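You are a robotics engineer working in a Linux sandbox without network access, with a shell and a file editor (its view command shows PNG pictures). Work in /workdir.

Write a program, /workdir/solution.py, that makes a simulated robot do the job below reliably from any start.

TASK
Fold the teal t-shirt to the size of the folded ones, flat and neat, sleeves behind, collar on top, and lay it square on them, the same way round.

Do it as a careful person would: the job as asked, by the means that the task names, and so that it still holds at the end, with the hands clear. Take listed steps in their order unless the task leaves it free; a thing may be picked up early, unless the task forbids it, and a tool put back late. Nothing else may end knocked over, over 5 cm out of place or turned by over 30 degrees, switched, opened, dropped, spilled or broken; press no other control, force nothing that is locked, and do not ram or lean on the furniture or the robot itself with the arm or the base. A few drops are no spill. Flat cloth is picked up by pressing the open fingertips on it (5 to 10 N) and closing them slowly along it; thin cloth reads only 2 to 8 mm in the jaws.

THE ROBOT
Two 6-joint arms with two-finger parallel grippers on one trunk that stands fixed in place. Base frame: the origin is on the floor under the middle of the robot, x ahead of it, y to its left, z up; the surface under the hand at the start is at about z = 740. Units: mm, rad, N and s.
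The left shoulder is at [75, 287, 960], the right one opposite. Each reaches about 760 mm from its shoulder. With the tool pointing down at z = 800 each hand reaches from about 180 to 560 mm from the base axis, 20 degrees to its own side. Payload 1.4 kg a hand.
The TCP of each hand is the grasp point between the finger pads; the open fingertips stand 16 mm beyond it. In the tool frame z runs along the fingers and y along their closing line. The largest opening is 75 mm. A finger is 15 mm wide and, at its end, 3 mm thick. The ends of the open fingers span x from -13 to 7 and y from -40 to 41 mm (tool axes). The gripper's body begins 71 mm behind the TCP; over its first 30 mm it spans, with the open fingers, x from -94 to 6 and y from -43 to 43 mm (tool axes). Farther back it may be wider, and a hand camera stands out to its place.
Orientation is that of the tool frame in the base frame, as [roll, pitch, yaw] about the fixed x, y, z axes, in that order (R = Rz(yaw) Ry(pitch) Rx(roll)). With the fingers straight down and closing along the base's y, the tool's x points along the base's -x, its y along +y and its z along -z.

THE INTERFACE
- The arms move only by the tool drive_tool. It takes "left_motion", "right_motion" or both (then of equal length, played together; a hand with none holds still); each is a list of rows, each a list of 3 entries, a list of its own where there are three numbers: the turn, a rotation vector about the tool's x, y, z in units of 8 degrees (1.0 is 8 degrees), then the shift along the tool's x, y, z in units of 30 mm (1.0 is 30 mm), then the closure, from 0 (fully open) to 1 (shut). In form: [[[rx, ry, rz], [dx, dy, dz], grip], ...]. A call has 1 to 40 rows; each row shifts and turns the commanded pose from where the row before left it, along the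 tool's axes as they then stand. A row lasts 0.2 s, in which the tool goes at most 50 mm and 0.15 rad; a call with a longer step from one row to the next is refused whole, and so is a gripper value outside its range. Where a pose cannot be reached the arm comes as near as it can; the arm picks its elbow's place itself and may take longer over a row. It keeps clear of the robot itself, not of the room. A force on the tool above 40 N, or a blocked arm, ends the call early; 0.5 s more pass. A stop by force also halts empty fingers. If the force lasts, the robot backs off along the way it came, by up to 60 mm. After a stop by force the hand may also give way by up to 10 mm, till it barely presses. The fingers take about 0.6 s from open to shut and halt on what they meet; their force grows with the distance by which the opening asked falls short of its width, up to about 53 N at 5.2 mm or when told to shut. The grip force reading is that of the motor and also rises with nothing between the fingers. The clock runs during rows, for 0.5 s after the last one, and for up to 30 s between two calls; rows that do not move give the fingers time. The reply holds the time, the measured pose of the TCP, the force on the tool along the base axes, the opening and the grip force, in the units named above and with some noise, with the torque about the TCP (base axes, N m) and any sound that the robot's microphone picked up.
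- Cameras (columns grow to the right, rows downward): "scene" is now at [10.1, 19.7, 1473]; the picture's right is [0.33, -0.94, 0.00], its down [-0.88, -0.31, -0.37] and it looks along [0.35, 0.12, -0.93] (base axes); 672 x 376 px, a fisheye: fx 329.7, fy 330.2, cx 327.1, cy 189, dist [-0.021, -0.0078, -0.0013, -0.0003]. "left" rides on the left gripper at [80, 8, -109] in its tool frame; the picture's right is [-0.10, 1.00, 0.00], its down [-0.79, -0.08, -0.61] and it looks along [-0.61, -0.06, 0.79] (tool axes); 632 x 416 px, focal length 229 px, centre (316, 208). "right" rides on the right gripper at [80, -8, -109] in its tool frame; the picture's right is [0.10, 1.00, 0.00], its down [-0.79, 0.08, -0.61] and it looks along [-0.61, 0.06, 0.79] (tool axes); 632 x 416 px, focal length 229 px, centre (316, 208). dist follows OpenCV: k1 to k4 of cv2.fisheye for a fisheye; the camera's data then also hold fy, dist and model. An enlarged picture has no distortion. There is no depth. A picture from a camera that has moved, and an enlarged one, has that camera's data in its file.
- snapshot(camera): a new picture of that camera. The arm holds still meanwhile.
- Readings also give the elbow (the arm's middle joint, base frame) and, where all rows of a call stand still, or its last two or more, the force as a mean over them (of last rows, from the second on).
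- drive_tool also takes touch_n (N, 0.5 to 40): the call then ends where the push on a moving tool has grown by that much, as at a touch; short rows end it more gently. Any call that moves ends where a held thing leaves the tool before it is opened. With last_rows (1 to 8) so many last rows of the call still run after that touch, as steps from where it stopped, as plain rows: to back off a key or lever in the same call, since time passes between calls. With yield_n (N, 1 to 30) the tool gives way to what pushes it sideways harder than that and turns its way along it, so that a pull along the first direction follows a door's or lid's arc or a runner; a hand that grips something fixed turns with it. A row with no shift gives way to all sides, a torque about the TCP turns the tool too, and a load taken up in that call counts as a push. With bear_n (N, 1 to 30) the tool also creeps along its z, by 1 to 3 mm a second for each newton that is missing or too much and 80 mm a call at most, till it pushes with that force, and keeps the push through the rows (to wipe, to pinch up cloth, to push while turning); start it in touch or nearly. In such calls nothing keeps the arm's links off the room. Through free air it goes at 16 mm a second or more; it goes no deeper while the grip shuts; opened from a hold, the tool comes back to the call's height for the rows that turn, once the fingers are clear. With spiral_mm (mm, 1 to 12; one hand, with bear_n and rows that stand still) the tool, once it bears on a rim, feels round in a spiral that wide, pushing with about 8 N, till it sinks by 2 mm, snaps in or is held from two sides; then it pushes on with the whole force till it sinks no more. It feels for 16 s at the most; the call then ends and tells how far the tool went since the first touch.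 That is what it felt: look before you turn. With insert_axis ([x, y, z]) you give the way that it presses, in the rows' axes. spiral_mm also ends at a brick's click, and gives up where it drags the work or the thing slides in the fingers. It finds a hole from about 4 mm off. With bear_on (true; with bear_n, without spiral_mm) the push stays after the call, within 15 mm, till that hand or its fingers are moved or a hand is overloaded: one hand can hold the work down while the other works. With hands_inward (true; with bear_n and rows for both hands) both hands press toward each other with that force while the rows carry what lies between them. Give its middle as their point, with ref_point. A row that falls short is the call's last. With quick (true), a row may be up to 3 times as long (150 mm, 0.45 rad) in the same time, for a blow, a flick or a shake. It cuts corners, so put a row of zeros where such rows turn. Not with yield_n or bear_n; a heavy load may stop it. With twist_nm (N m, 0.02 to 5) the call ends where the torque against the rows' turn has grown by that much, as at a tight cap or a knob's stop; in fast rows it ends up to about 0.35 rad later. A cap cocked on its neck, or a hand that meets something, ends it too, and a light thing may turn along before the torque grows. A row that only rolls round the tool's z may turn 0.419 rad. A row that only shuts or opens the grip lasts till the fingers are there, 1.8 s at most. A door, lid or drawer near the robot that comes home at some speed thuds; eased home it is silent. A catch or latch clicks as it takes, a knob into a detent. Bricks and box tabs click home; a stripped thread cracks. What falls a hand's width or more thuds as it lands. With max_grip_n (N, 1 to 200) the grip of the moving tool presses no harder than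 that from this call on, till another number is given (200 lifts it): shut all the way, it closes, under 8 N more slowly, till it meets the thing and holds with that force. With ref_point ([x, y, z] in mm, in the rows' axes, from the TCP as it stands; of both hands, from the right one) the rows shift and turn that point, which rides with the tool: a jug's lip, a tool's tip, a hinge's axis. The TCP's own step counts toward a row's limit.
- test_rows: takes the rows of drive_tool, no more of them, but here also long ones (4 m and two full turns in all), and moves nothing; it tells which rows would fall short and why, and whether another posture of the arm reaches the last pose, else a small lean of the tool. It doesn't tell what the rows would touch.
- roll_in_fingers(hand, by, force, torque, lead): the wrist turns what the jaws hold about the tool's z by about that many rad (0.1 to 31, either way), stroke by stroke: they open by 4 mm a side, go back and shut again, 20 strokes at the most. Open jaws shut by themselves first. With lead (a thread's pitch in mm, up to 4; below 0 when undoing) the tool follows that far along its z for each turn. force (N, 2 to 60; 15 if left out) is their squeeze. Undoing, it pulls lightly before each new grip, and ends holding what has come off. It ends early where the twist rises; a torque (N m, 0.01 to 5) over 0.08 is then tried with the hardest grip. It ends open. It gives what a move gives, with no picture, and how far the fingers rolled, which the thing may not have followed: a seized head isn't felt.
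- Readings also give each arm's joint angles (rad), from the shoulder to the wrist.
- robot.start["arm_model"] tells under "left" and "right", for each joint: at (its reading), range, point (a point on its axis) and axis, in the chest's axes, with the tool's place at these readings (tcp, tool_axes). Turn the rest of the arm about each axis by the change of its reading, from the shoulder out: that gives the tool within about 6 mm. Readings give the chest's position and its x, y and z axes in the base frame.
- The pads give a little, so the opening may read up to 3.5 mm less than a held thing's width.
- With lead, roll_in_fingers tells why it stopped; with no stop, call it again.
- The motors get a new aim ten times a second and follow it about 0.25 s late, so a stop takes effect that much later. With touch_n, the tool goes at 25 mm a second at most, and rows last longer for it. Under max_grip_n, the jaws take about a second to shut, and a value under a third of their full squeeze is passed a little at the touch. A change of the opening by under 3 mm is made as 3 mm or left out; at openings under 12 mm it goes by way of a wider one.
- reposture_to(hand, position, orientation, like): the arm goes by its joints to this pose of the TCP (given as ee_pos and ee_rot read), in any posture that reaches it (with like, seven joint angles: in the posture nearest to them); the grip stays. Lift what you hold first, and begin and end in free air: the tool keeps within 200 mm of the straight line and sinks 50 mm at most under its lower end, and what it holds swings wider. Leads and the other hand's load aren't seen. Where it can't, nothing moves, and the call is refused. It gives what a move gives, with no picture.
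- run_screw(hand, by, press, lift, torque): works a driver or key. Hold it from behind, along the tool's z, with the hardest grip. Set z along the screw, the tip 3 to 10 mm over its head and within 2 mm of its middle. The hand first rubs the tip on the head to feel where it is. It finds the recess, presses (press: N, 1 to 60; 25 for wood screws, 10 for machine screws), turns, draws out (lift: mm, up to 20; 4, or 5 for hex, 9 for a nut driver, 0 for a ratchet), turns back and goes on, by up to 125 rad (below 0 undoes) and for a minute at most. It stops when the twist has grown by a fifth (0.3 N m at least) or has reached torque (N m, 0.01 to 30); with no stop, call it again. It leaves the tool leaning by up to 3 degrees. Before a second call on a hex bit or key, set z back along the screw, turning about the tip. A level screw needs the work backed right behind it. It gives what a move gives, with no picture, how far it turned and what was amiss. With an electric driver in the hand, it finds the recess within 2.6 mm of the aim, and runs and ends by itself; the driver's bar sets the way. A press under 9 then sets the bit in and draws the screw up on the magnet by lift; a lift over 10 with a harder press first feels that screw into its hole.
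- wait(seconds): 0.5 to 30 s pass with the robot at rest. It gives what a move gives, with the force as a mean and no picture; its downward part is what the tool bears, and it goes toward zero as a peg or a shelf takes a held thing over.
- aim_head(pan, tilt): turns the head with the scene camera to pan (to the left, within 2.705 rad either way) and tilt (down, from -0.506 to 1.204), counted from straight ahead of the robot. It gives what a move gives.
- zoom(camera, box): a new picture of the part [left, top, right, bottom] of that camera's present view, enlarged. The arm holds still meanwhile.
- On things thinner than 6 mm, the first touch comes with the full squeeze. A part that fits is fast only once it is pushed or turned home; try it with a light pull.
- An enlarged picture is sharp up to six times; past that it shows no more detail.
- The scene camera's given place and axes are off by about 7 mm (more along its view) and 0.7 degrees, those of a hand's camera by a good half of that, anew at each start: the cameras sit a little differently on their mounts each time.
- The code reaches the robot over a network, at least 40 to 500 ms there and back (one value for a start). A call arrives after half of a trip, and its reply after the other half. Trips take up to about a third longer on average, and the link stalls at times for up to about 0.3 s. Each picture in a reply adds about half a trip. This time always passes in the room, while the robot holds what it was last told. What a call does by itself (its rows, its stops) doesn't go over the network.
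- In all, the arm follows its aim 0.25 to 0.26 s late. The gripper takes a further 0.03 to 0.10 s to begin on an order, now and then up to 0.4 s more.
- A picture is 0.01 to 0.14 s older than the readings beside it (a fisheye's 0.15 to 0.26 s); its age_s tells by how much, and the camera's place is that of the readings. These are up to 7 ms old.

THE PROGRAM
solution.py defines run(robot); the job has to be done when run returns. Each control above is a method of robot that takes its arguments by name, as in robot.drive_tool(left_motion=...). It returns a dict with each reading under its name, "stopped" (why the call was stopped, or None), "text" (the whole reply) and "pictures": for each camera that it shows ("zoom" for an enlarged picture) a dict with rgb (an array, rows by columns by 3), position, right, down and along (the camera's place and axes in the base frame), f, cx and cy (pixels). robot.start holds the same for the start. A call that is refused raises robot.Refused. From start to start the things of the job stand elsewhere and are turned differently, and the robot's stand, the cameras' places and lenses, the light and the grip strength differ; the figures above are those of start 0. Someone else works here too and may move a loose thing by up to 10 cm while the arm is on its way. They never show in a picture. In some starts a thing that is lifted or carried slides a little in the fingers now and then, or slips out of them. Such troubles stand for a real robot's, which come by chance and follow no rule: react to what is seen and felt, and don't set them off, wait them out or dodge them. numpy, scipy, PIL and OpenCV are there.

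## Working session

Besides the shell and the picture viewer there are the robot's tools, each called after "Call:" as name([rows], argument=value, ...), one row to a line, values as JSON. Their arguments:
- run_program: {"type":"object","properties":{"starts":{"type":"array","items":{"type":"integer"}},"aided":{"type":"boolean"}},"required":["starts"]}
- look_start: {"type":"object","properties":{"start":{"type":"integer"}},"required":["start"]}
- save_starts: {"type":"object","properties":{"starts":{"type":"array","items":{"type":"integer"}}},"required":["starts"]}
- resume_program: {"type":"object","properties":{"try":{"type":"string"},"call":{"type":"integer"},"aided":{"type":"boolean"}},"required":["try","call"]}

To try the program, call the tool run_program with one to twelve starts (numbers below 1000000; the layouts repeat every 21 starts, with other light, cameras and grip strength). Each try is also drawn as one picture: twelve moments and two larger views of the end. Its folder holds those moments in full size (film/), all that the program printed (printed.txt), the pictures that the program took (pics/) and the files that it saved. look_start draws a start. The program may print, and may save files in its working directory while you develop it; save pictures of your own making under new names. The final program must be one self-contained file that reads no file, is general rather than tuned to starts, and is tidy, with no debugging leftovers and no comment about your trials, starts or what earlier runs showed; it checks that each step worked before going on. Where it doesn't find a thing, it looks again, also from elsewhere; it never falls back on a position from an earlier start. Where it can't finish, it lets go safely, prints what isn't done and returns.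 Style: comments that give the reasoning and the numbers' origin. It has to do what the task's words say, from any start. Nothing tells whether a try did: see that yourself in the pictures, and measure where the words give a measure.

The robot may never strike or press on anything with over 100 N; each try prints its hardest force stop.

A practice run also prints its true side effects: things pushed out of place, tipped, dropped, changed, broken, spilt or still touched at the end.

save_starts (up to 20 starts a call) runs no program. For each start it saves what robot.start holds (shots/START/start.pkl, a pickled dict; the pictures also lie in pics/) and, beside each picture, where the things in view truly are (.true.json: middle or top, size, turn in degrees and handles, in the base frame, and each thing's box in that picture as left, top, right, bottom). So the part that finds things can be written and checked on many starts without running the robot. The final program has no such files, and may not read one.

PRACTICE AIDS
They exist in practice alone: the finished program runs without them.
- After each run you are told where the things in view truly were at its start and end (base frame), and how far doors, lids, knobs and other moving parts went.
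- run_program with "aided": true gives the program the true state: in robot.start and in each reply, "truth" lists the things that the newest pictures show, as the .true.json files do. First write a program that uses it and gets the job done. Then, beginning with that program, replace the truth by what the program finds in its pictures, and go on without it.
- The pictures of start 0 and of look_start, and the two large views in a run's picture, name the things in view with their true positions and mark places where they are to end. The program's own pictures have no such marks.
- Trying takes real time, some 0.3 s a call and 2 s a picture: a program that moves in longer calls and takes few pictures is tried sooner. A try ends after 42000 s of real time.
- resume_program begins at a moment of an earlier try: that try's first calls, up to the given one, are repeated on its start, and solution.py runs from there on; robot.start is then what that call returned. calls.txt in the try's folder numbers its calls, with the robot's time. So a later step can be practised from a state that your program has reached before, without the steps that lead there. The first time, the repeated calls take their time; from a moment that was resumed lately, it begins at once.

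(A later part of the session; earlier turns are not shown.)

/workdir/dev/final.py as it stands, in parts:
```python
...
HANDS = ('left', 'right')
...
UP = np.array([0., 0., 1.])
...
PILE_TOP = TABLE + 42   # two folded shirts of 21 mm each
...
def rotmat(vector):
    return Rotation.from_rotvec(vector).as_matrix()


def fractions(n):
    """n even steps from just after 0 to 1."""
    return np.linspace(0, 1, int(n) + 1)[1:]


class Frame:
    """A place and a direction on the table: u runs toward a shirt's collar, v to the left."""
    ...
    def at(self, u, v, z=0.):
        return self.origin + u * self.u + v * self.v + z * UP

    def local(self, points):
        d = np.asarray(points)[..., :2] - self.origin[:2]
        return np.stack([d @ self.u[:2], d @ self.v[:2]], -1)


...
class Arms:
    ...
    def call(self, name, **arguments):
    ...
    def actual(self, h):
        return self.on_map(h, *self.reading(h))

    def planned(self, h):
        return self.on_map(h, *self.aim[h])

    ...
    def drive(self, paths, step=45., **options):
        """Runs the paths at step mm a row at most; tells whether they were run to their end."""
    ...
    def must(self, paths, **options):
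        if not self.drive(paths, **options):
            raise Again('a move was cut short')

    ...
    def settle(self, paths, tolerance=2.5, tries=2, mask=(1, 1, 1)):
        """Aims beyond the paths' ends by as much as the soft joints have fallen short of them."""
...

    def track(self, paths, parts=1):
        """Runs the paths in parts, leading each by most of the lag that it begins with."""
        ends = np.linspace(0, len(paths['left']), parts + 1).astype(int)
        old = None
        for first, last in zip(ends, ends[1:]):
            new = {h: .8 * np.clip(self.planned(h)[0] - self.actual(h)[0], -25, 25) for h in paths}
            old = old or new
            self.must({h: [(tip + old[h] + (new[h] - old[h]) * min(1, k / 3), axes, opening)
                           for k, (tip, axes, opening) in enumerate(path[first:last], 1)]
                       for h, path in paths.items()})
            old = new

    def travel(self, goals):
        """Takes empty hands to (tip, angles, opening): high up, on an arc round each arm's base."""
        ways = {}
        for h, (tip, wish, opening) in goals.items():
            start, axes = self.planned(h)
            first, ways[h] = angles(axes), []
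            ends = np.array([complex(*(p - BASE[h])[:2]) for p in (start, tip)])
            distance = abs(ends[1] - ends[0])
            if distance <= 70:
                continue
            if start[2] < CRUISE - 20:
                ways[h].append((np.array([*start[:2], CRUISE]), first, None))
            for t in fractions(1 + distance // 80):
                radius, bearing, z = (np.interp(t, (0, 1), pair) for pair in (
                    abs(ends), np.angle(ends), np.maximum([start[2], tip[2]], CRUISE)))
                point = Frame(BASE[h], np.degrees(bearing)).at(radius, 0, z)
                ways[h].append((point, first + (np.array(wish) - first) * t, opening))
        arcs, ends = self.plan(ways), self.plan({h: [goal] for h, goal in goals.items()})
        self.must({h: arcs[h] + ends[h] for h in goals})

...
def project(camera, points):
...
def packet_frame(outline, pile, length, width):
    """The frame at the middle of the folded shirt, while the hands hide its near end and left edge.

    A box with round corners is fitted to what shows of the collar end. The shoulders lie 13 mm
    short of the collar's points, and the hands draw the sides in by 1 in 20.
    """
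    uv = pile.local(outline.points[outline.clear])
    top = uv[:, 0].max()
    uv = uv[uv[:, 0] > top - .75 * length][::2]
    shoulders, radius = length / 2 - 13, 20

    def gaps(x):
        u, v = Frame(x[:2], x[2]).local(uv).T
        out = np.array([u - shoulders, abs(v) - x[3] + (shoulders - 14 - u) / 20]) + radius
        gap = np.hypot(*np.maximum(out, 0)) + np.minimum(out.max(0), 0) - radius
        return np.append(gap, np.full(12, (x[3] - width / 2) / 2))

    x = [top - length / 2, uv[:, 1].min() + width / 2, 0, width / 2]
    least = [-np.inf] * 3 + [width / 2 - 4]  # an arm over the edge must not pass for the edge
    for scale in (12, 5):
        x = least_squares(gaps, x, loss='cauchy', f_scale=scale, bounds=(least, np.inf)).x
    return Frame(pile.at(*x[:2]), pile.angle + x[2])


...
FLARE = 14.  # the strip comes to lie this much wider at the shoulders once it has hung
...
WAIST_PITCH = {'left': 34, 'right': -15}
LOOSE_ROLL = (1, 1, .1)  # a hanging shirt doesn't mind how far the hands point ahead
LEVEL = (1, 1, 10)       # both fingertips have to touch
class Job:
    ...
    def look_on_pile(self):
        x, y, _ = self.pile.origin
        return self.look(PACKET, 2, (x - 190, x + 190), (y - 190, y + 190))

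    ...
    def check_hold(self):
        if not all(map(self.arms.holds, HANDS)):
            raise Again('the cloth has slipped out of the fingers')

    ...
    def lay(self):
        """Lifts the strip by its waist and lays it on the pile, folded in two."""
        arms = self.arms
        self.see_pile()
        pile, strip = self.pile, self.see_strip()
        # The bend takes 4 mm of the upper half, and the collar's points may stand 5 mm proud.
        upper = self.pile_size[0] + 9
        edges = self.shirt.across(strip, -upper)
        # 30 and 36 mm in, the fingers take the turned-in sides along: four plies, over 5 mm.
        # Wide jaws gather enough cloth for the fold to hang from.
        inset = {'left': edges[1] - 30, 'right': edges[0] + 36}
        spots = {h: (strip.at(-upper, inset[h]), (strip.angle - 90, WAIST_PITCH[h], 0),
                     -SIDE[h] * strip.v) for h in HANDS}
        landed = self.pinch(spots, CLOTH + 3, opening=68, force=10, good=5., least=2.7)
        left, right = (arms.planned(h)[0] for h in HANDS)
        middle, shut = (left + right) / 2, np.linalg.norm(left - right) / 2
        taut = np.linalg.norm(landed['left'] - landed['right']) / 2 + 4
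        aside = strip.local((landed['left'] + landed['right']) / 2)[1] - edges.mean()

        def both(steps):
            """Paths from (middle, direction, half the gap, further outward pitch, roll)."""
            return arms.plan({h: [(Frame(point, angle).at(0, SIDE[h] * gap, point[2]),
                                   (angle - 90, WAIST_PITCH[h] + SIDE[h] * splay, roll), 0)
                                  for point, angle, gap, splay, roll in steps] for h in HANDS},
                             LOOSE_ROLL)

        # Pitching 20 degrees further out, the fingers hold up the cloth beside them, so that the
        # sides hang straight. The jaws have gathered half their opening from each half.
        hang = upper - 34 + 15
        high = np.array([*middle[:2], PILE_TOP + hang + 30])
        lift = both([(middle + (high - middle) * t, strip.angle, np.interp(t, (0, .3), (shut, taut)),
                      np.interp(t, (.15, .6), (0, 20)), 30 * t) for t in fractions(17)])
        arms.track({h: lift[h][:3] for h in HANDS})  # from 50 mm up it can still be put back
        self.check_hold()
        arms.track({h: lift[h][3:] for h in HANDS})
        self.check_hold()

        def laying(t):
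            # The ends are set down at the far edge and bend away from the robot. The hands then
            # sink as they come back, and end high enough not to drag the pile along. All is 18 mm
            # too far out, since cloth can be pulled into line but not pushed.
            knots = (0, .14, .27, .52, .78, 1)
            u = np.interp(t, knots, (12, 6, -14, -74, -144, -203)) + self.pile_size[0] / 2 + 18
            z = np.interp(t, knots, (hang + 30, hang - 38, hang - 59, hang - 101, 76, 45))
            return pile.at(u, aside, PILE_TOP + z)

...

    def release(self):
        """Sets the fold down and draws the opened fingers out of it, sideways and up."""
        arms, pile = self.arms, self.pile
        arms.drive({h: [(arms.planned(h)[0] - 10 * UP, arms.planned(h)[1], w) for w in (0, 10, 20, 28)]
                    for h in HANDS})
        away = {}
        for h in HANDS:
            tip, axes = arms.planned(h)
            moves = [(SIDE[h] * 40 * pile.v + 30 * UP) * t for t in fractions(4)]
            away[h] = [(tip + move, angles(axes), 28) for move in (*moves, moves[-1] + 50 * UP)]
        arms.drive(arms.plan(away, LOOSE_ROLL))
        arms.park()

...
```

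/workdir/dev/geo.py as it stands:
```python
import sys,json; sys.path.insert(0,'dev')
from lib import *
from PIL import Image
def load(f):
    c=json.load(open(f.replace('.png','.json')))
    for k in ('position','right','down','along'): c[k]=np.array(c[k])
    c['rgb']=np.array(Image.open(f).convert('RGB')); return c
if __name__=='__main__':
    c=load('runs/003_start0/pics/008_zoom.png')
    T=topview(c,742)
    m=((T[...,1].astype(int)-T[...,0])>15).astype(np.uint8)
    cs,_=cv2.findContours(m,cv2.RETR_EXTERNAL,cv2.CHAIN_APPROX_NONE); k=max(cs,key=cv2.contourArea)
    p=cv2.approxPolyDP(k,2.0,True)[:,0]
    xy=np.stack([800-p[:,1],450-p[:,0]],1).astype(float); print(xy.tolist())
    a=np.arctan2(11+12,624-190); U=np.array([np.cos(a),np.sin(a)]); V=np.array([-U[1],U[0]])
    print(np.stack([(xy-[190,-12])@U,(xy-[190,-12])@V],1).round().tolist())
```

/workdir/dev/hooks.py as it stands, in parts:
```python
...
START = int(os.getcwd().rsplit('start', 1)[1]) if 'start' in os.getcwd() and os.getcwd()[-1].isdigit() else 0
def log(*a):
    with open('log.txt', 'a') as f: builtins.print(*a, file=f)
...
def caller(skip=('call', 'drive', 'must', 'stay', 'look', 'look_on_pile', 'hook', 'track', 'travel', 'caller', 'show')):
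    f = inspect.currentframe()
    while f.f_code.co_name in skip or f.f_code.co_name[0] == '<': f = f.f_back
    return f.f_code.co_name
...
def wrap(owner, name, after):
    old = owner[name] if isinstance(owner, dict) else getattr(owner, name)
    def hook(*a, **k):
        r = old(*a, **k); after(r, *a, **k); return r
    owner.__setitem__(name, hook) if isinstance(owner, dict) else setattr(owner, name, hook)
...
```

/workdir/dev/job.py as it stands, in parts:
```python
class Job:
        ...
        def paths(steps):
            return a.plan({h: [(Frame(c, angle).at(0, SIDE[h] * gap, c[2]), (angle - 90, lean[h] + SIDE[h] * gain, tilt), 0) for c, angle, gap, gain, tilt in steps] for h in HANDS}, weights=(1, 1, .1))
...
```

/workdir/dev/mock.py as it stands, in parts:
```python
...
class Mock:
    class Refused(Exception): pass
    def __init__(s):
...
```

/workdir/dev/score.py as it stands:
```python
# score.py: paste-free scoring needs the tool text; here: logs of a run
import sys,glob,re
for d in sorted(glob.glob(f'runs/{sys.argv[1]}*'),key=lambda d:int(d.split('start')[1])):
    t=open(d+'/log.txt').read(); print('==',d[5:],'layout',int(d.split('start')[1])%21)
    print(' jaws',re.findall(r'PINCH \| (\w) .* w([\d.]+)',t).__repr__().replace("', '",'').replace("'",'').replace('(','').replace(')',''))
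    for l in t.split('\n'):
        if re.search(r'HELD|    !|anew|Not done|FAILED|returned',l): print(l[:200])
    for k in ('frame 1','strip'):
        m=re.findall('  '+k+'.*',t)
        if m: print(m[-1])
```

View /workdir/pics/sheet.png

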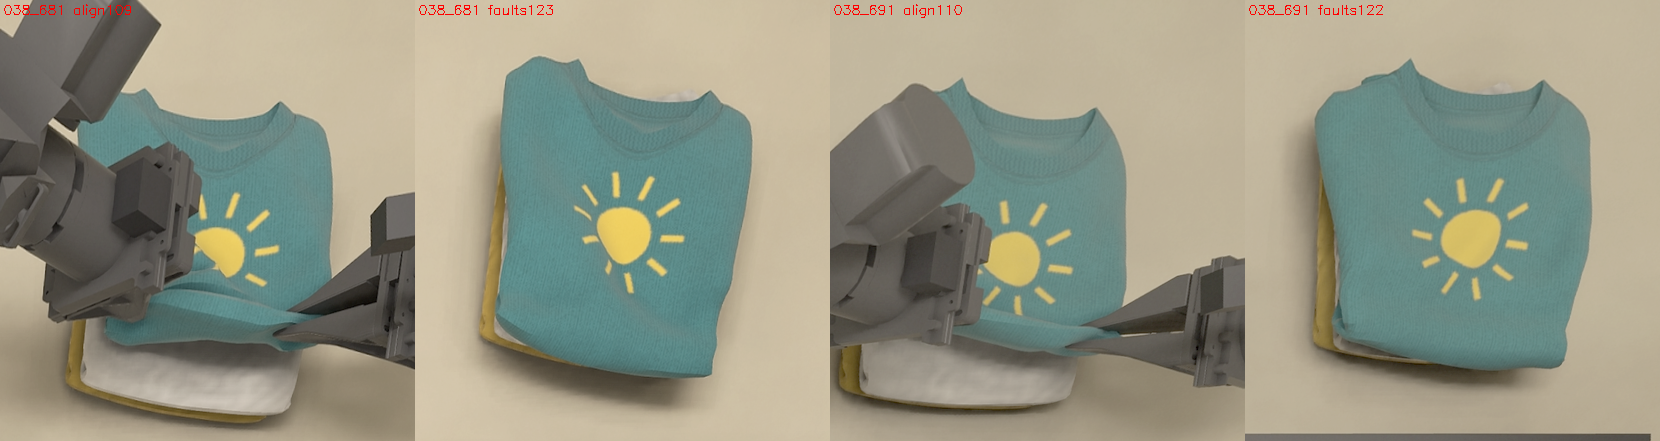

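```bash
cd /workdir && cat > dev/sub.py <<'E'
def sub(old,new,f='/workdir/dev/final.py'):
    s=open(f).read(); assert s.count(old)==1,(s.count(old),old[:60]); open(f,'w').write(s.replace(old,new))
def between(a,b,new,f='/workdir/dev/final.py'):
    s=open(f).read(); assert s.count(a)==1,a; i=s.index(a); k=s.index(b,i); open(f,'w').write(s[:i]+new+s[k:])
E
python3 - <<'E'
import sys; sys.path.insert(0,'dev')
from sub import *
between('    def track(self','    def travel(self','''    def track(self, paths, parts=1):
        """Runs the paths in parts, aiming each higher by the sag that it begins with.

        Most of the sag is the arm's weight and lasts. What the hand lags sideways is mostly
        friction, which turns with the motion, so only half of that is made up for.
        """
        ends = np.linspace(0, len(paths['left']), parts + 1).astype(int)
        old = None
        for first, last in zip(ends, ends[1:]):
            new = {h: np.clip(self.planned(h)[0] - self.actual(h)[0], -45, 45) * [.5, .5, 1]
                   for h in paths}
            old = old or new
            self.must({h: [(tip + old[h] + (new[h] - old[h]) * min(1, k / 3), axes, opening)
                           for k, (tip, axes, opening) in enumerate(path[first:last], 1)]
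                       for h, path in paths.items()})
            old = new

''')
sub("uv = uv[uv[:, 0] > top - .75 * length][::2]","uv = uv[uv[:, 0] > top - .55 * length][::2]  # nearer, the cloth rises to the hands")
sub("+ (shoulders - 14 - u) / 20]) + radius","]) + radius".join(['','']))
sub("abs(v) - x[3] ]) + radius","abs(v) - x[3]]) + radius")
sub("short of the collar's points, and the hands draw the sides in by 1 in 20.","short of the collar's points.")
sub("""        # 30 and 36 mm in, the""","""        # Some 30 mm in, the""")
sub("{'left': edges[1] - 30, 'right': edges[0] + 36}","{'left': edges[1] - 27, 'right': edges[0] + 29}")
sub("landed['right']) / 2 + 4\n","landed['right']) / 2 + SPREAD\n")
sub("LOOSE_ROLL = (1","SPREAD = 8.  # each hand aims this much farther out than it came down, to keep the fold taut\nLOOSE_ROLL = (1")
sub("""        aside = strip.local((landed['left'] + landed['right']) / 2)[1] - edges.mean()
""","""        # Stretched out to the right, the arms bring the shirt down about 8 mm too far that way.
        aside = strip.local((landed['left'] + landed['right']) / 2)[1] - edges.mean() + 8
""")
sub("""        arms.track({h: lift[h][3:] for h in HANDS})
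""","""        arms.track({h: lift[h][3:] for h in HANDS}, parts=2)
""")
between("            u = np.interp(t, knots, (12","    def release(self",'''            u = np.interp(t, knots, (30, 24, 4, -56, -126, -194)) + self.pile_size[0] / 2
            z = np.interp(t, knots, (hang + 30, hang - 38, hang - 59, hang - 101, 74, 40))
            return pile.at(u, aside, PILE_TOP + z)

        n = 4 + int(np.linalg.norm(laying(0) - high) / 14)
        carry = both([(high + (laying(0) - high) * t, strip.angle + (pile.angle - strip.angle) * t,
                       taut, 20, 30) for t in fractions(n)])
        arms.track(carry, parts=1 + n // 8)
        arms.settle(carry, tolerance=4)  # with one hand lower, the shirt would come down askew
        self.check_hold()
        self.on_pile = True
        down = both([(laying(t), pile.angle, taut, 20, np.interp(t, (.3, .9), (30, 10)))
                     for t in fractions(24)])
        arms.track(down, parts=4)
        self.align()
        self.release()

    def align(self):
        """Drags the folded shirt into line with the pile. It follows only while it is pulled."""
        arms, pile = self.arms, self.pile
        heights = {h: arms.actual(h)[0][2] for h in HANDS}
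        for _ in range(2):
            packet = packet_frame(self.look_on_pile(), pile, self.pile_size[0] + 5,
                                  self.strip_width + FLARE)
            (u, v), skew = pile.local(packet.origin), packet.angle - pile.angle
            # So little of it shows that 5 mm and 4 degrees of what is measured may be wrong.
            aside, skew = v - np.clip(v, -5, 5), skew - np.clip(skew, -4, 4)
            off = abs(aside) + 2 * abs(skew)  # at its ends, 115 mm out, a degree is 2 mm
            if u < 9 and off < 6:
                return
            pull = np.clip(max(u - 3, off / 2), 0, max(u + 8, 0))
            goal = Frame(packet.origin - pull * pile.u - aside * pile.v, packet.angle - skew)
            turn = rotmat(-np.radians(skew) * UP)
            ends, moves = {}, {}
            for h in HANDS:
                (tip, axes), (aim, aim_axes) = arms.actual(h), arms.planned(h)
                end = goal.at(*packet.local(tip), heights[h])
                ends[h], moves[h] = [(end, turn @ axes, 0)], [(end + aim - tip, turn @ aim_axes, 0)]
            if not arms.drive(moves, step=6):
                return
            arms.settle(ends, tolerance=4, tries=1)

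''')
sub("""end high enough not to drag the pile along. All is 18 mm
            # too far out, since cloth can be pulled into line but not pushed.""","""end high enough not to drag the pile along. Rather too
            # far out than too near, since cloth can be pulled into line but not pushed.""")
sub("(arms.planned(h)[0] - 10 * UP,","(arms.planned(h)[0] - 6 * UP - 6 * pile.u,")
sub("""        arms.drive({h: [(arms.planned(h)[0] - 6 * UP - 6 * pile.u, arms.planned(h)[1], w) for w in (0, 10, 20, 28)]
                    for h in HANDS})
""","""        arms.drive({h: [(arms.planned(h)[0] - 6 * (UP + pile.u), arms.planned(h)[1], opening)
                        for opening in (0, 10, 20, 28)] for h in HANDS})
""")
E
cat >> dev/hooks.py <<'E'
def on_hold(r, j):
    a = j.arms
    if caller(('hook', 'caller', 'on_hold')) != 'lay' or a.actual('left')[0][2] < 950: return
    mid = (a.actual('left')[0] + a.actual('right')[0]) / 2
    uv = project(j.scene, [mid + (x, y, z) for x in (-70, 70) for y in (-150, 150) for z in (10, -250)])
    a.call('zoom', camera='scene', box=[int(k) for k in (*np.maximum(uv.min(0), 0), *np.minimum(uv.max(0), [671, 375]))])
wrap(Job, 'check_hold', on_hold)
SPREAD = (7., 13.)[START // 21 % 2]; log('SPREAD', SPREAD)
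E
sed -i 's/class Refused(Exception): pass/class Refused(Exception): pass/' dev/mock.py
cat dev/final.py dev/hooks.py > solution.py; python3 dev/mock.py runs/038_start691 | tail -5; grep -c . /tmp/mock/900_start691/log.txt; grep -E 'HELD|anew' /tmp/mock/900_start691/log.txt; sed -n '/^def packet_frame/,/^# ----/p' dev/final.py
```

```text
Folded to [235. 212.] mm on a pile of [228. 188.] mm; near, right, far and left edge stand out by [ 9.  7. -2. 17.] mm.
Done.
calls 105 clock 187.5 /tmp/mock/900_start691/log.txt
126
  HELD [-12.6   5.9] -0.8
def packet_frame(outline, pile, length, width):
    """The frame at the middle of the folded shirt, while the hands hide its near end and left edge.

    A box with round corners is fitted to what shows of the collar end. The shoulders lie 13 mm
    short of the collar's points.
    """
    uv = pile.local(outline.points[outline.clear])
    top = uv[:, 0].max()
    uv = uv[uv[:, 0] > top - .55 * length][::2]  # nearer, the cloth rises to the hands
    shoulders, radius = length / 2 - 13, 20

    def gaps(x):
        u, v = Frame(x[:2], x[2]).local(uv).T
        out = np.array([u - shoulders, abs(v) - x[3]]) + radius
        gap = np.hypot(*np.maximum(out, 0)) + np.minimum(out.max(0), 0) - radius
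        return np.append(gap, np.full(12, (x[3] - width / 2) / 2))

    x = [top - length / 2, uv[:, 1].min() + width / 2, 0, width / 2]
    least = [-np.inf] * 3 + [width / 2 - 4]  # an arm over the edge must not pass for the edge
    for scale in (12, 5):
        x = least_squares(gaps, x, loss='cauchy', f_scale=scale, bounds=(least, np.inf)).x
    return Frame(pile.at(*x[:2]), pile.angle + x[2])


# ---------------------------------------------------------------------------------- the job
```

Call:
run_program(starts=[672,674,676,679,685,687,694,696,701,703,707,713])

```text
start 672: the program ran to its end; ended at 234 s after 111 calls; force stops 0; side effects: none; picture: runs/039_start672/film.png
truly, at the start (base frame, mm): teal t-shirt middle [421.0, 0.0, 742.0], its own corners (two of the hem, then the upper outer ends) [[199.0, -178.0, 742.0], [181.0, 154.0, 742.0], [523.0, 258.0, 743.0], [549.0, -246.0, 743.0]], the middle of its top edge [624.0, 11.0, 742.0], 100% lying open; folded white t-shirt middle [336.0, -409.0, 771.0], turned -73.0 degrees; folded yellow t-shirt middle [346.0, -398.0, 750.0], turned -75.0 degrees
truly, at the end (base frame, mm): teal t-shirt middle [327.0, -421.0, 795.0], its own corners (two of the hem, then the upper outer ends) [[390.0, -353.0, 783.0], [431.0, -464.0, 791.0], [376.0, -388.0, 794.0], [401.0, -434.0, 798.0]], the middle of its top edge [442.0, -388.0, 783.0], 31% lying open; folded white t-shirt middle [353.0, -420.0, 771.0], turned -77.0 degrees; folded yellow t-shirt middle [363.0, -408.0, 750.0], turned -79.0 degrees
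Folded to [240. 226.] mm on a pile of [231. 190.] mm; near, right, far and left edge stand out by [17.  8. -8. 28.] mm.
Not done: the shirt isn't within 25 mm of the pile's size; the shirt isn't within 25 mm of the pile's edges.

start 674: the program ran to its end; ended at 202 s after 111 calls; force stops 0; side effects: none; picture: runs/039_start674/film.png
truly, at the start (base frame, mm): teal t-shirt middle [421.0, 0.0, 742.0], its own corners (two of the hem, then the upper outer ends) [[199.0, -178.0, 742.0], [181.0, 154.0, 742.0], [523.0, 258.0, 743.0], [549.0, -246.0, 743.0]], the middle of its top edge [624.0, 11.0, 742.0], 100% lying open; folded white t-shirt middle [340.0, -376.0, 771.0], turned -108.0 degrees; folded yellow t-shirt middle [350.0, -374.0, 750.0], turned -111.0 degrees
truly, at the end (base frame, mm): teal t-shirt middle [328.0, -372.0, 795.0], its own corners (two of the hem, then the upper outer ends) [[449.0, -325.0, 786.0], [418.0, -403.0, 791.0], [371.0, -366.0, 786.0], [367.0, -415.0, 798.0]], the middle of its top edge [437.0, -368.0, 787.0], 28% lying open; folded white t-shirt middle [344.0, -384.0, 771.0], turned -97.0 degrees; folded yellow t-shirt middle [354.0, -388.0, 750.0], turned -99.0 degrees
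Beginning a step anew: the shirt isn't where it was seen.
Folded to [226. 208.] mm on a pile of [228. 186.] mm; near, right, far and left edge stand out by [ 3. -1. -4. 23.] mm.
Done.

start 676: the program ran to its end; ended at 210 s after 106 calls; force stops 0; side effects: none; picture: runs/039_start676/film.png
truly, at the start (base frame, mm): teal t-shirt middle [501.0, 118.0, 742.0], its own corners (two of the hem, then the upper outer ends) [[291.0, -75.0, 742.0], [252.0, 256.0, 742.0], [586.0, 382.0, 743.0], [644.0, -119.0, 743.0]], the middle of its top edge [702.0, 142.0, 742.0], 100% lying open; folded white t-shirt middle [415.0, -307.0, 771.0], turned -93.0 degrees; folded yellow t-shirt middle [425.0, -307.0, 750.0], turned -96.0 degrees
truly, at the end (base frame, mm): teal t-shirt middle [394.0, -303.0, 795.0], its own corners (two of the hem, then the upper outer ends) [[487.0, -264.0, 795.0], [503.0, -366.0, 791.0], [452.0, -297.0, 801.0], [457.0, -328.0, 808.0]], the middle of its top edge [503.0, -311.0, 785.0], 28% lying open; folded white t-shirt middle [412.0, -313.0, 771.0], turned -93.0 degrees; folded yellow t-shirt middle [422.0, -313.0, 750.0], turned -96.0 degrees
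Folded to [231. 206.] mm on a pile of [229. 188.] mm; near, right, far and left edge stand out by [ 8. -3. -6. 22.] mm.
Done.

start 679: the program ran to its end; ended at 201 s after 113 calls; force stops 0; side effects: none; picture: runs/039_start679/film.png
truly, at the start (base frame, mm): teal t-shirt middle [527.0, 132.0, 742.0], its own corners (two of the hem, then the upper outer ends) [[305.0, -46.0, 742.0], [287.0, 286.0, 742.0], [629.0, 390.0, 743.0], [655.0, -114.0, 743.0]], the middle of its top edge [730.0, 143.0, 742.0], 100% lying open; folded white t-shirt middle [458.0, -290.0, 771.0], turned -103.0 degrees; folded yellow t-shirt middle [468.0, -291.0, 750.0], turned -105.0 degrees
truly, at the end (base frame, mm): teal t-shirt middle [479.0, -192.0, 802.0], its own corners (two of the hem, then the upper outer ends) [[467.0, -196.0, 783.0], [500.0, -217.0, 783.0], [505.0, -172.0, 783.0], [523.0, -225.0, 825.0]], the middle of its top edge [546.0, -186.0, 784.0], 19% lying open; folded white t-shirt middle [464.0, -242.0, 771.0], turned -100.0 degrees
Beginning a step anew: a move was cut short.
Not done: fold the shirt in half onto the pile (the pile of folded shirts isn't found); tidying up (the pile of folded shirts isn't found).

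start 685: the program ran to its end; ended at 225 s after 112 calls; force stops 1, the hardest at 40 N; side effects: guest tee is still touched; picture: runs/039_start685/film.png
truly, at the start (base frame, mm): teal t-shirt middle [421.0, 100.0, 742.0], its own corners (two of the hem, then the upper outer ends) [[199.0, -78.0, 742.0], [181.0, 255.0, 742.0], [523.0, 359.0, 743.0], [549.0, -146.0, 743.0]], the middle of its top edge [624.0, 111.0, 742.0], 100% lying open; folded white t-shirt middle [276.0, -231.0, 771.0], turned -88.0 degrees; folded yellow t-shirt middle [286.0, -227.0, 750.0], turned -91.0 degrees
truly, at the end (base frame, mm): teal t-shirt middle [261.0, -236.0, 796.0], its own corners (two of the hem, then the upper outer ends) [[365.0, -165.0, 789.0], [335.0, -252.0, 785.0], [313.0, -197.0, 800.0], [307.0, -284.0, 806.0]], the middle of its top edge [375.0, -234.0, 783.0], 27% lying open; folded white t-shirt middle [265.0, -242.0, 771.0], turned -77.0 degrees; folded yellow t-shirt middle [272.0, -231.0, 750.0], turned -79.0 degrees
Folded to [237. 185.] mm on a pile of [226. 187.] mm; near, right, far and left edge stand out by [ 5. -3.  6.  1.] mm.
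Done.

start 687: the program ran to its end; ended at 220 s after 105 calls; force stops 0; side effects: none; picture: runs/039_start687/film.png
truly, at the start (base frame, mm): teal t-shirt middle [465.0, -51.0, 742.0], its own corners (two of the hem, then the upper outer ends) [[241.0, -227.0, 742.0], [227.0, 105.0, 742.0], [568.0, 206.0, 743.0], [591.0, -298.0, 743.0]], the middle of its top edge [668.0, -42.0, 742.0], 100% lying open; folded white t-shirt middle [362.0, -482.0, 771.0], turned -77.0 degrees; folded yellow t-shirt middle [373.0, -470.0, 750.0], turned -80.0 degrees
truly, at the end (base frame, mm): teal t-shirt middle [371.0, -512.0, 797.0], its own corners (two of the hem, then the upper outer ends) [[465.0, -458.0, 790.0], [423.0, -516.0, 791.0], [429.0, -482.0, 794.0], [438.0, -526.0, 805.0]], the middle of its top edge [483.0, -474.0, 783.0], 30% lying open; folded white t-shirt middle [380.0, -496.0, 771.0], turned -81.0 degrees; folded yellow t-shirt middle [392.0, -487.0, 750.0], turned -84.0 degrees
Folded to [245. 208.] mm on a pile of [232. 191.] mm; near, right, far and left edge stand out by [ 9. 12.  4.  5.] mm.
Done.

start 694: the program ran to its end; ended at 233 s after 97 calls; force stops 0; side effects: guest pile was pushed out of place; picture: runs/039_start694/film.png
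truly, at the start (base frame, mm): teal t-shirt middle [421.0, 50.0, 742.0], its own corners (two of the hem, then the upper outer ends) [[199.0, -128.0, 742.0], [181.0, 205.0, 742.0], [523.0, 309.0, 743.0], [549.0, -196.0, 743.0]], the middle of its top edge [624.0, 61.0, 742.0], 100% lying open; folded white t-shirt middle [289.0, -291.0, 771.0], turned -93.0 degrees; folded yellow t-shirt middle [299.0, -290.0, 750.0], turned -95.0 degrees
truly, at the end (base frame, mm): teal t-shirt middle [420.0, -263.0, 795.0], its own corners (two of the hem, then the upper outer ends) [[449.0, -222.0, 784.0], [443.0, -270.0, 783.0], [443.0, -239.0, 789.0], [453.0, -254.0, 783.0]], the middle of its top edge [518.0, -270.0, 745.0], 22% lying open; folded white t-shirt middle [354.0, -296.0, 771.0], turned -99.0 degrees; folded yellow t-shirt middle [365.0, -298.0, 750.0], turned -101.0 degrees
Beginning a step anew: a move was cut short.
Not done: fold the shirt in half onto the pile (the pile of folded shirts isn't found); tidying up (the pile of folded shirts isn't found).

start 696: the program ran to its end; ended at 200 s after 105 calls; force stops 0; side effects: guest pile was pushed out of place; picture: runs/039_start696/film.png
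truly, at the start (base frame, mm): teal t-shirt middle [448.0, -11.0, 742.0], its own corners (two of the hem, then the upper outer ends) [[225.0, -189.0, 742.0], [208.0, 144.0, 742.0], [550.0, 247.0, 743.0], [576.0, -257.0, 743.0]], the middle of its top edge [651.0, 0.0, 742.0], 100% lying open; folded white t-shirt middle [410.0, -454.0, 771.0], turned -76.0 degrees; folded yellow t-shirt middle [420.0, -441.0, 750.0], turned -79.0 degrees
truly, at the end (base frame, mm): teal t-shirt middle [462.0, -230.0, 794.0], its own corners (two of the hem, then the upper outer ends) [[480.0, -249.0, 783.0], [487.0, -263.0, 783.0], [481.0, -188.0, 768.0], [538.0, -248.0, 781.0]], the middle of its top edge [518.0, -254.0, 759.0], 19% lying open; folded white t-shirt middle [402.0, -294.0, 771.0], turned -83.0 degrees; folded yellow t-shirt middle [413.0, -284.0, 750.0], turned -86.0 degrees
Beginning a step anew: a move was cut short.
Not done: fold the shirt in half onto the pile (the pile of folded shirts isn't found); tidying up (the pile of folded shirts isn't found).

start 701: the program ran to its end; ended at 217 s after 104 calls; force stops 0; side effects: none; picture: runs/039_start701/film.png
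truly, at the start (base frame, mm): teal t-shirt middle [521.0, 50.0, 742.0], its own corners (two of the hem, then the upper outer ends) [[299.0, -128.0, 742.0], [281.0, 204.0, 742.0], [623.0, 308.0, 743.0], [649.0, -196.0, 743.0]], the middle of its top edge [724.0, 61.0, 742.0], 100% lying open; folded white t-shirt middle [477.0, -333.0, 771.0], turned -72.0 degrees; folded yellow t-shirt middle [487.0, -323.0, 750.0], turned -75.0 degrees
truly, at the end (base frame, mm): teal t-shirt middle [483.0, -340.0, 795.0], its own corners (two of the hem, then the upper outer ends) [[562.0, -263.0, 785.0], [551.0, -335.0, 800.0], [537.0, -310.0, 790.0], [563.0, -343.0, 796.0]], the middle of its top edge [591.0, -309.0, 783.0], 29% lying open; folded white t-shirt middle [503.0, -336.0, 771.0], turned -79.0 degrees; folded yellow t-shirt middle [513.0, -324.0, 750.0], turned -81.0 degrees
Folded to [232. 209.] mm on a pile of [229. 188.] mm; near, right, far and left edge stand out by [ 6.  9. -3. 12.] mm.
Done.

start 703: the program ran to its end; ended at 259 s after 114 calls; force stops 0; side effects: none; picture: runs/039_start703/film.png
truly, at the start (base frame, mm): teal t-shirt middle [506.0, 126.0, 742.0], its own corners (two of the hem, then the upper outer ends) [[300.0, -72.0, 742.0], [253.0, 258.0, 742.0], [584.0, 392.0, 743.0], [655.0, -108.0, 743.0]], the middle of its top edge [707.0, 154.0, 742.0], 100% lying open; folded white t-shirt middle [467.0, -352.0, 771.0], turned -88.0 degrees; folded yellow t-shirt middle [477.0, -348.0, 750.0], turned -91.0 degrees
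truly, at the end (base frame, mm): teal t-shirt middle [432.0, -359.0, 794.0], its own corners (two of the hem, then the upper outer ends) [[416.0, -268.0, 770.0], [529.0, -443.0, 786.0], [503.0, -322.0, 784.0], [506.0, -302.0, 790.0]], the middle of its top edge [576.0, -375.0, 784.0], 34% lying open; folded white t-shirt middle [465.0, -360.0, 771.0], turned -90.0 degrees; folded yellow t-shirt middle [475.0, -355.0, 750.0], turned -90.0 degrees
Folded to [284. 222.] mm on a pile of [227. 186.] mm; near, right, far and left edge stand out by [52.  8.  5. 28.] mm.
Not done: the shirt isn't within 25 mm of the pile's size; the shirt isn't within 25 mm of the pile's edges.

start 707: the program ran to its end; ended at 262 s after 129 calls; force stops 0; side effects: guest tee is still touched; picture: runs/039_start707/film.png
truly, at the start (base frame, mm): teal t-shirt middle [412.0, 53.0, 742.0], its own corners (two of the hem, then the upper outer ends) [[183.0, -117.0, 742.0], [178.0, 216.0, 742.0], [523.0, 307.0, 743.0], [530.0, -198.0, 743.0]], the middle of its top edge [615.0, 56.0, 742.0], 100% lying open; folded white t-shirt middle [304.0, -371.0, 771.0], turned -102.0 degrees; folded yellow t-shirt middle [314.0, -373.0, 750.0], turned -105.0 degrees
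truly, at the end (base frame, mm): teal t-shirt middle [277.0, -350.0, 792.0], its own corners (two of the hem, then the upper outer ends) [[398.0, -299.0, 778.0], [370.0, -429.0, 786.0], [322.0, -370.0, 788.0], [330.0, -376.0, 797.0]], the middle of its top edge [380.0, -382.0, 783.0], 28% lying open; folded white t-shirt middle [294.0, -377.0, 771.0], turned -105.0 degrees; folded yellow t-shirt middle [298.0, -376.0, 750.0], turned -108.0 degrees
Beginning a step anew: the shirt isn't where it was seen.
Beginning a step anew: the shirt isn't where it was seen.
Folded to [221. 206.] mm on a pile of [224. 182.] mm; near, right, far and left edge stand out by [ 11. -11. -14.  34.] mm.
Not done: the shirt isn't within 25 mm of the pile's edges.

start 713: the program ran to its end; ended at 257 s after 123 calls; force stops 0; side effects: none; picture: runs/039_start713/film.png
truly, at the start (base frame, mm): teal t-shirt middle [463.0, 42.0, 742.0], its own corners (two of the hem, then the upper outer ends) [[241.0, -137.0, 742.0], [223.0, 196.0, 742.0], [564.0, 301.0, 743.0], [592.0, -203.0, 743.0]], the middle of its top edge [666.0, 54.0, 742.0], 100% lying open; folded white t-shirt middle [341.0, -385.0, 771.0], turned -108.0 degrees; folded yellow t-shirt middle [350.0, -384.0, 750.0], turned -110.0 degrees
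truly, at the end (base frame, mm): teal t-shirt middle [310.0, -372.0, 796.0], its own corners (two of the hem, then the upper outer ends) [[323.0, -275.0, 748.0], [402.0, -426.0, 802.0], [359.0, -384.0, 795.0], [399.0, -361.0, 783.0]], the middle of its top edge [427.0, -416.0, 785.0], 31% lying open; folded white t-shirt middle [343.0, -380.0, 771.0], turned -100.0 degrees; folded yellow t-shirt middle [352.0, -385.0, 750.0], turned -103.0 degrees
Folded to [235. 240.] mm on a pile of [224. 183.] mm; near, right, far and left edge stand out by [ 21.   8. -10.  49.] mm.
Not done: the shirt isn't within 25 mm of the pile's size; the shirt isn't within 25 mm of the pile's edges.
```

```bash
cd /workdir; python3 dev/score.py 039 | cut -c1-170; python3 dev/stage.py 039 5 1.05 'faults' 795 '(175,170)'
```

```text
== 039_start672 layout 0
 jaws [l0.0, l2.0, r3.9, l3.4, r3.4, l7.0, r6.7, r74.8, r59.9]
  HELD [-11.1   8.7] -1.1
  returned True [ 357.2 -432.2    0. ] 13 home [ 342.9 -419.3    0. ]
Not done: the shirt isn't within 25 mm of the pile's size; the shirt isn't within 25 mm of the pile's edges.
  frame 1 [204.6 -58.6   0. ] 4.0 165.4 v [-76. 166.] [-71. 166.] [-71. 172.]
  strip [628.3 -29.2   0. ] -1.5 v [-94.  96.] [-95.  95.] [-94.  93.] [-92.  92.] [-89.  90.] sun [[-133.2    5.2]]
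== 039_start674 layout 2
 jaws [l3.1, r2.6, l3.1, r4.3, l7.2, r7.0, r74.9]
   reg FAILED
Beginning a step anew: the shirt isn't where it was seen.
  HELD [-6.7 13.5] 5.2
  HELD [-7.9  7.9] 8.0
  returned True [ 335.3 -377.3    0. ] -6 home [ 332.4 -367.6    0. ]
  frame 1 [197.1 -34.3   0. ] 3.2 165.2 v [-69. 166.] [-70. 165.] [-70. 177.]
  strip [628.4 -26.3   0. ] 0.4 v [-92.  94.] [-92.  92.] [-92.  91.] [-90.  91.] [-88.  89.] sun [[-137.     6.1]]
== 039_start676 layout 4
 jaws [l3.1, r2.5, l3.6, r4.2, l6.7, r6.9, r74.5]
  HELD [-11.8   0.8] 4.9
  returned True [ 405.1 -310.6    0. ] -4 home [ 407.7 -304.9    0. ]
  frame 1 [203.2  49.2   0. ] 5.0 164.7 v [-68. 165.] [-76. 165.] [-76. 197.]
  strip [638.3 -41.8   0. ] -1.9 v [-89.  92.] [-90.  90.] [-89.  90.] [-86.  85.] [-83.  82.] sun [[-133.2   -5.8]]
== 039_start679 layout 7
 jaws [l3.1, r1.9, r2.7, l2.4, r2.7, l6.3, r7.1]
    ! stopped in row 10 (left hand): the held thing left the tool; the commanded pose is now the measured one
    ! left hand out of reach, approached as far as the arm can: row 1 (row 1: the arm is stretched; short by 9.0 mm and 0.035 rad)
Beginning a step anew: a move was cut short.
Not done: fold the shirt in half onto the pile (the pile of folded shirts isn't found); tidying up (the pile of folded shirts isn't found).
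  frame 1 [261.2  43.8   0. ] 0.4 165.0 v [-59. 165.] [-72. 165.] [-76. 201.]
  strip [695.6 -36.1   0. ] 0.6 v [-77.  78.] [-81.  82.] [-85.  84.] [-85.  86.] [-84.  85.] sun [[-129.2   -4.3]]
== 039_start685 layout 13
 jaws [l3.4, r4.0, l4.7, r2.8, l5.6, r6.2, r60.1, r60.1]
  HELD [-4.8  7.1] -1.7
    ! stopped in row 11 (right hand): the force on the tool passed its limit at 40 N (the readings are from after the stop); the commanded pose is now the measured one
  returned True [ 271.9 -239.7    0. ] 4 home [ 262.6 -231.     0. ]
  frame 1 [187.5  44.6   0. ] 2.3 163.1 v [-70. 164.] [-74. 163.] [-78. 170.]
  strip [618.2 -33.8   0. ] 0.2 v [-89.  94.] [-88.  87.] [-85.  86.] [-86.  85.] [-86.  84.] sun [[-126.6   -3.5]]
== 039_start687 layout 15
 jaws [l2.6, r2.6, l3.2, r3.8, l7.0, r7.2, r75.1]
  HELD [6.9 4.6] -2.7
  returned True [ 377.7 -506.9    0. ] 10 home [ 361.3 -495.1    0. ]
  frame 1 [213.1 -55.8   0. ] 9.1 165.5 v [-72. 166.] [-74. 166.] [-87. 181.]
  strip [630.  -24.6   0. ] 2.9 v [-83.  87.] [-87.  86.] [-92.  91.] [-94.  94.] [-94.  94.] sun [[-131.9    2.2]]
== 039_start694 layout 1
 jaws [l2.4, r5.0, l2.4, r3.6, l6.5, r7.4]
    ! left hand out of reach, approached as far as the arm can: row 5 (row 5: the arm is stretched; short by 7.0 mm and 0.017 rad)
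Beginning a step anew: a move was cut short.
Not done: fold the shirt in half onto the pile (the pile of folded shirts isn't found); tidying up (the pile of folded shirts isn't found).
  frame 1 [194.7  11.2   0. ] 1.7 164.3 v [-72. 165.] [-74. 164.] [-76. 178.]
  strip [630.  -24.8   0. ] 2.3 v [-76.  69.] [-83.  84.] [-88.  90.] [-92.  92.] [-93.  89.] sun [[-130.5   -3.4]]
== 039_start696 layout 3
 jaws [l2.7, r4.3, l2.0, r3.9, l6.2, r7.0]
    ! left hand out of reach, approached as far as the arm can: row 5 (row 5: the arm is stretched; short by 4.0 mm and 0.0 rad)
Beginning a step anew: a move was cut short.
Not done: fold the shirt in half onto the pile (the pile of folded shirts isn't found); tidying up (the pile of folded shirts isn't found).
  frame 1 [225.1 -52.9   0. ] 8.1 164.1 v [-69. 165.] [-74. 164.] [-88. 163.]
  strip [631.1 -42.9   0. ] 2.8 v [-71.  73.] [-77.  79.] [-82.  80.] [-84.  87.] [-86.  84.] sun [[-134.8  -15.5]]
== 039_start701 layout 8
 jaws [l3.2, r2.2, l4.2, r4.2, l7.4, r6.7, r74.9]
  HELD [-6.4 -8.1] -1.4
  returned True [ 492.2 -333.1    0. ] 16 home [ 476.9 -332.7    0. ]
  frame 1 [248.2 -11.8   0. ] 6.0 164.5 v [-61. 165.] [-69. 165.] [-72. 197.]
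  strip [687.5 -26.5   0. ] 0.7 v [-82.  84.] [-84.  85.] [-85.  85.] [-84.  86.] [-84.  82.] sun [[-126.8    5.6]]
== 039_start703 layout 10
 jaws [l2.5, r2.8, l2.0, r4.5, l3.4, r6.7, l4.2, r75.0]
  HELD [  8.9 -13.8] -8.1
  HELD [10.9 -8.9] -1.4
  returned True [ 461.4 -348.1    0. ] -7 home [ 468.5 -346.     0. ]
Not done: the shirt isn't within 25 mm of the pile's size; the shirt isn't within 25 mm of the pile's edges.
  frame 1 [259.2  49.8   0. ] 7.8 163.4 v [-81. 164.] [-78. 164.] [-69. 193.]
  strip [700.2 -37.9   0. ] -0.3 v [-94.  85.] [-89.  94.] [-88.  95.] [-86.  84.] [-83.  82.] sun [[-120.1   -3.4]]
== 039_start707 layout 14
 jaws [l2.5, r4.0, l4.3, r4.7, l7.2, r6.8, r59.8, r74.9]
   reg FAILED
Beginning a step anew: the shirt isn't where it was seen.
   reg FAILED
Beginning a step anew: the shirt isn't where it was seen.
   reg FAILED
  HELD [-11.   16.9] 10.3
  HELD [-16.3  12.7] 9.6
  returned True [ 295.9 -369.8    0. ] -8 home [ 299.9 -359.3    0. ]
Not done: the shirt isn't within 25 mm of the pile's edges.
  frame 1 [194.3  28.4   0. ] -1.0 161.9 v [-69. 161.] [-71. 162.] [-73. 169.]
  strip [641.1 -29.6   0. ] 0.1 v [-94.  94.] [-92.  94.] [-92.  92.] [-88.  88.] [-84.  87.] sun [[-136.    -2.6]]
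== 039_start713 layout 20
 jaws [l2.4, r2.9, l2.2, r4.4, l4.0, r6.2, l4.2, r75.0]
  HELD [-0.5 19.8] 2.0
  HELD [-10.1  12.4] 6.6
  returned True [ 324.9 -376.4    0. ] -9 home [ 323.3 -375.8    0. ]
Not done: the shirt isn't within 25 mm of the pile's size; the shirt isn't within 25 mm of the pile's edges.
  frame 1 [199.7   7.7   0. ] 2.0 162.4 v [-78. 163.] [-80. 163.] [-80. 181.]
  strip [635.  -43.4   0. ] -0.1 v [-86.  83.] [-87.  88.] [-88.  93.] [-86.  86.] [-85.  79.] sun [[-127.2   -9.8]]
(732, 1780, 3)
```

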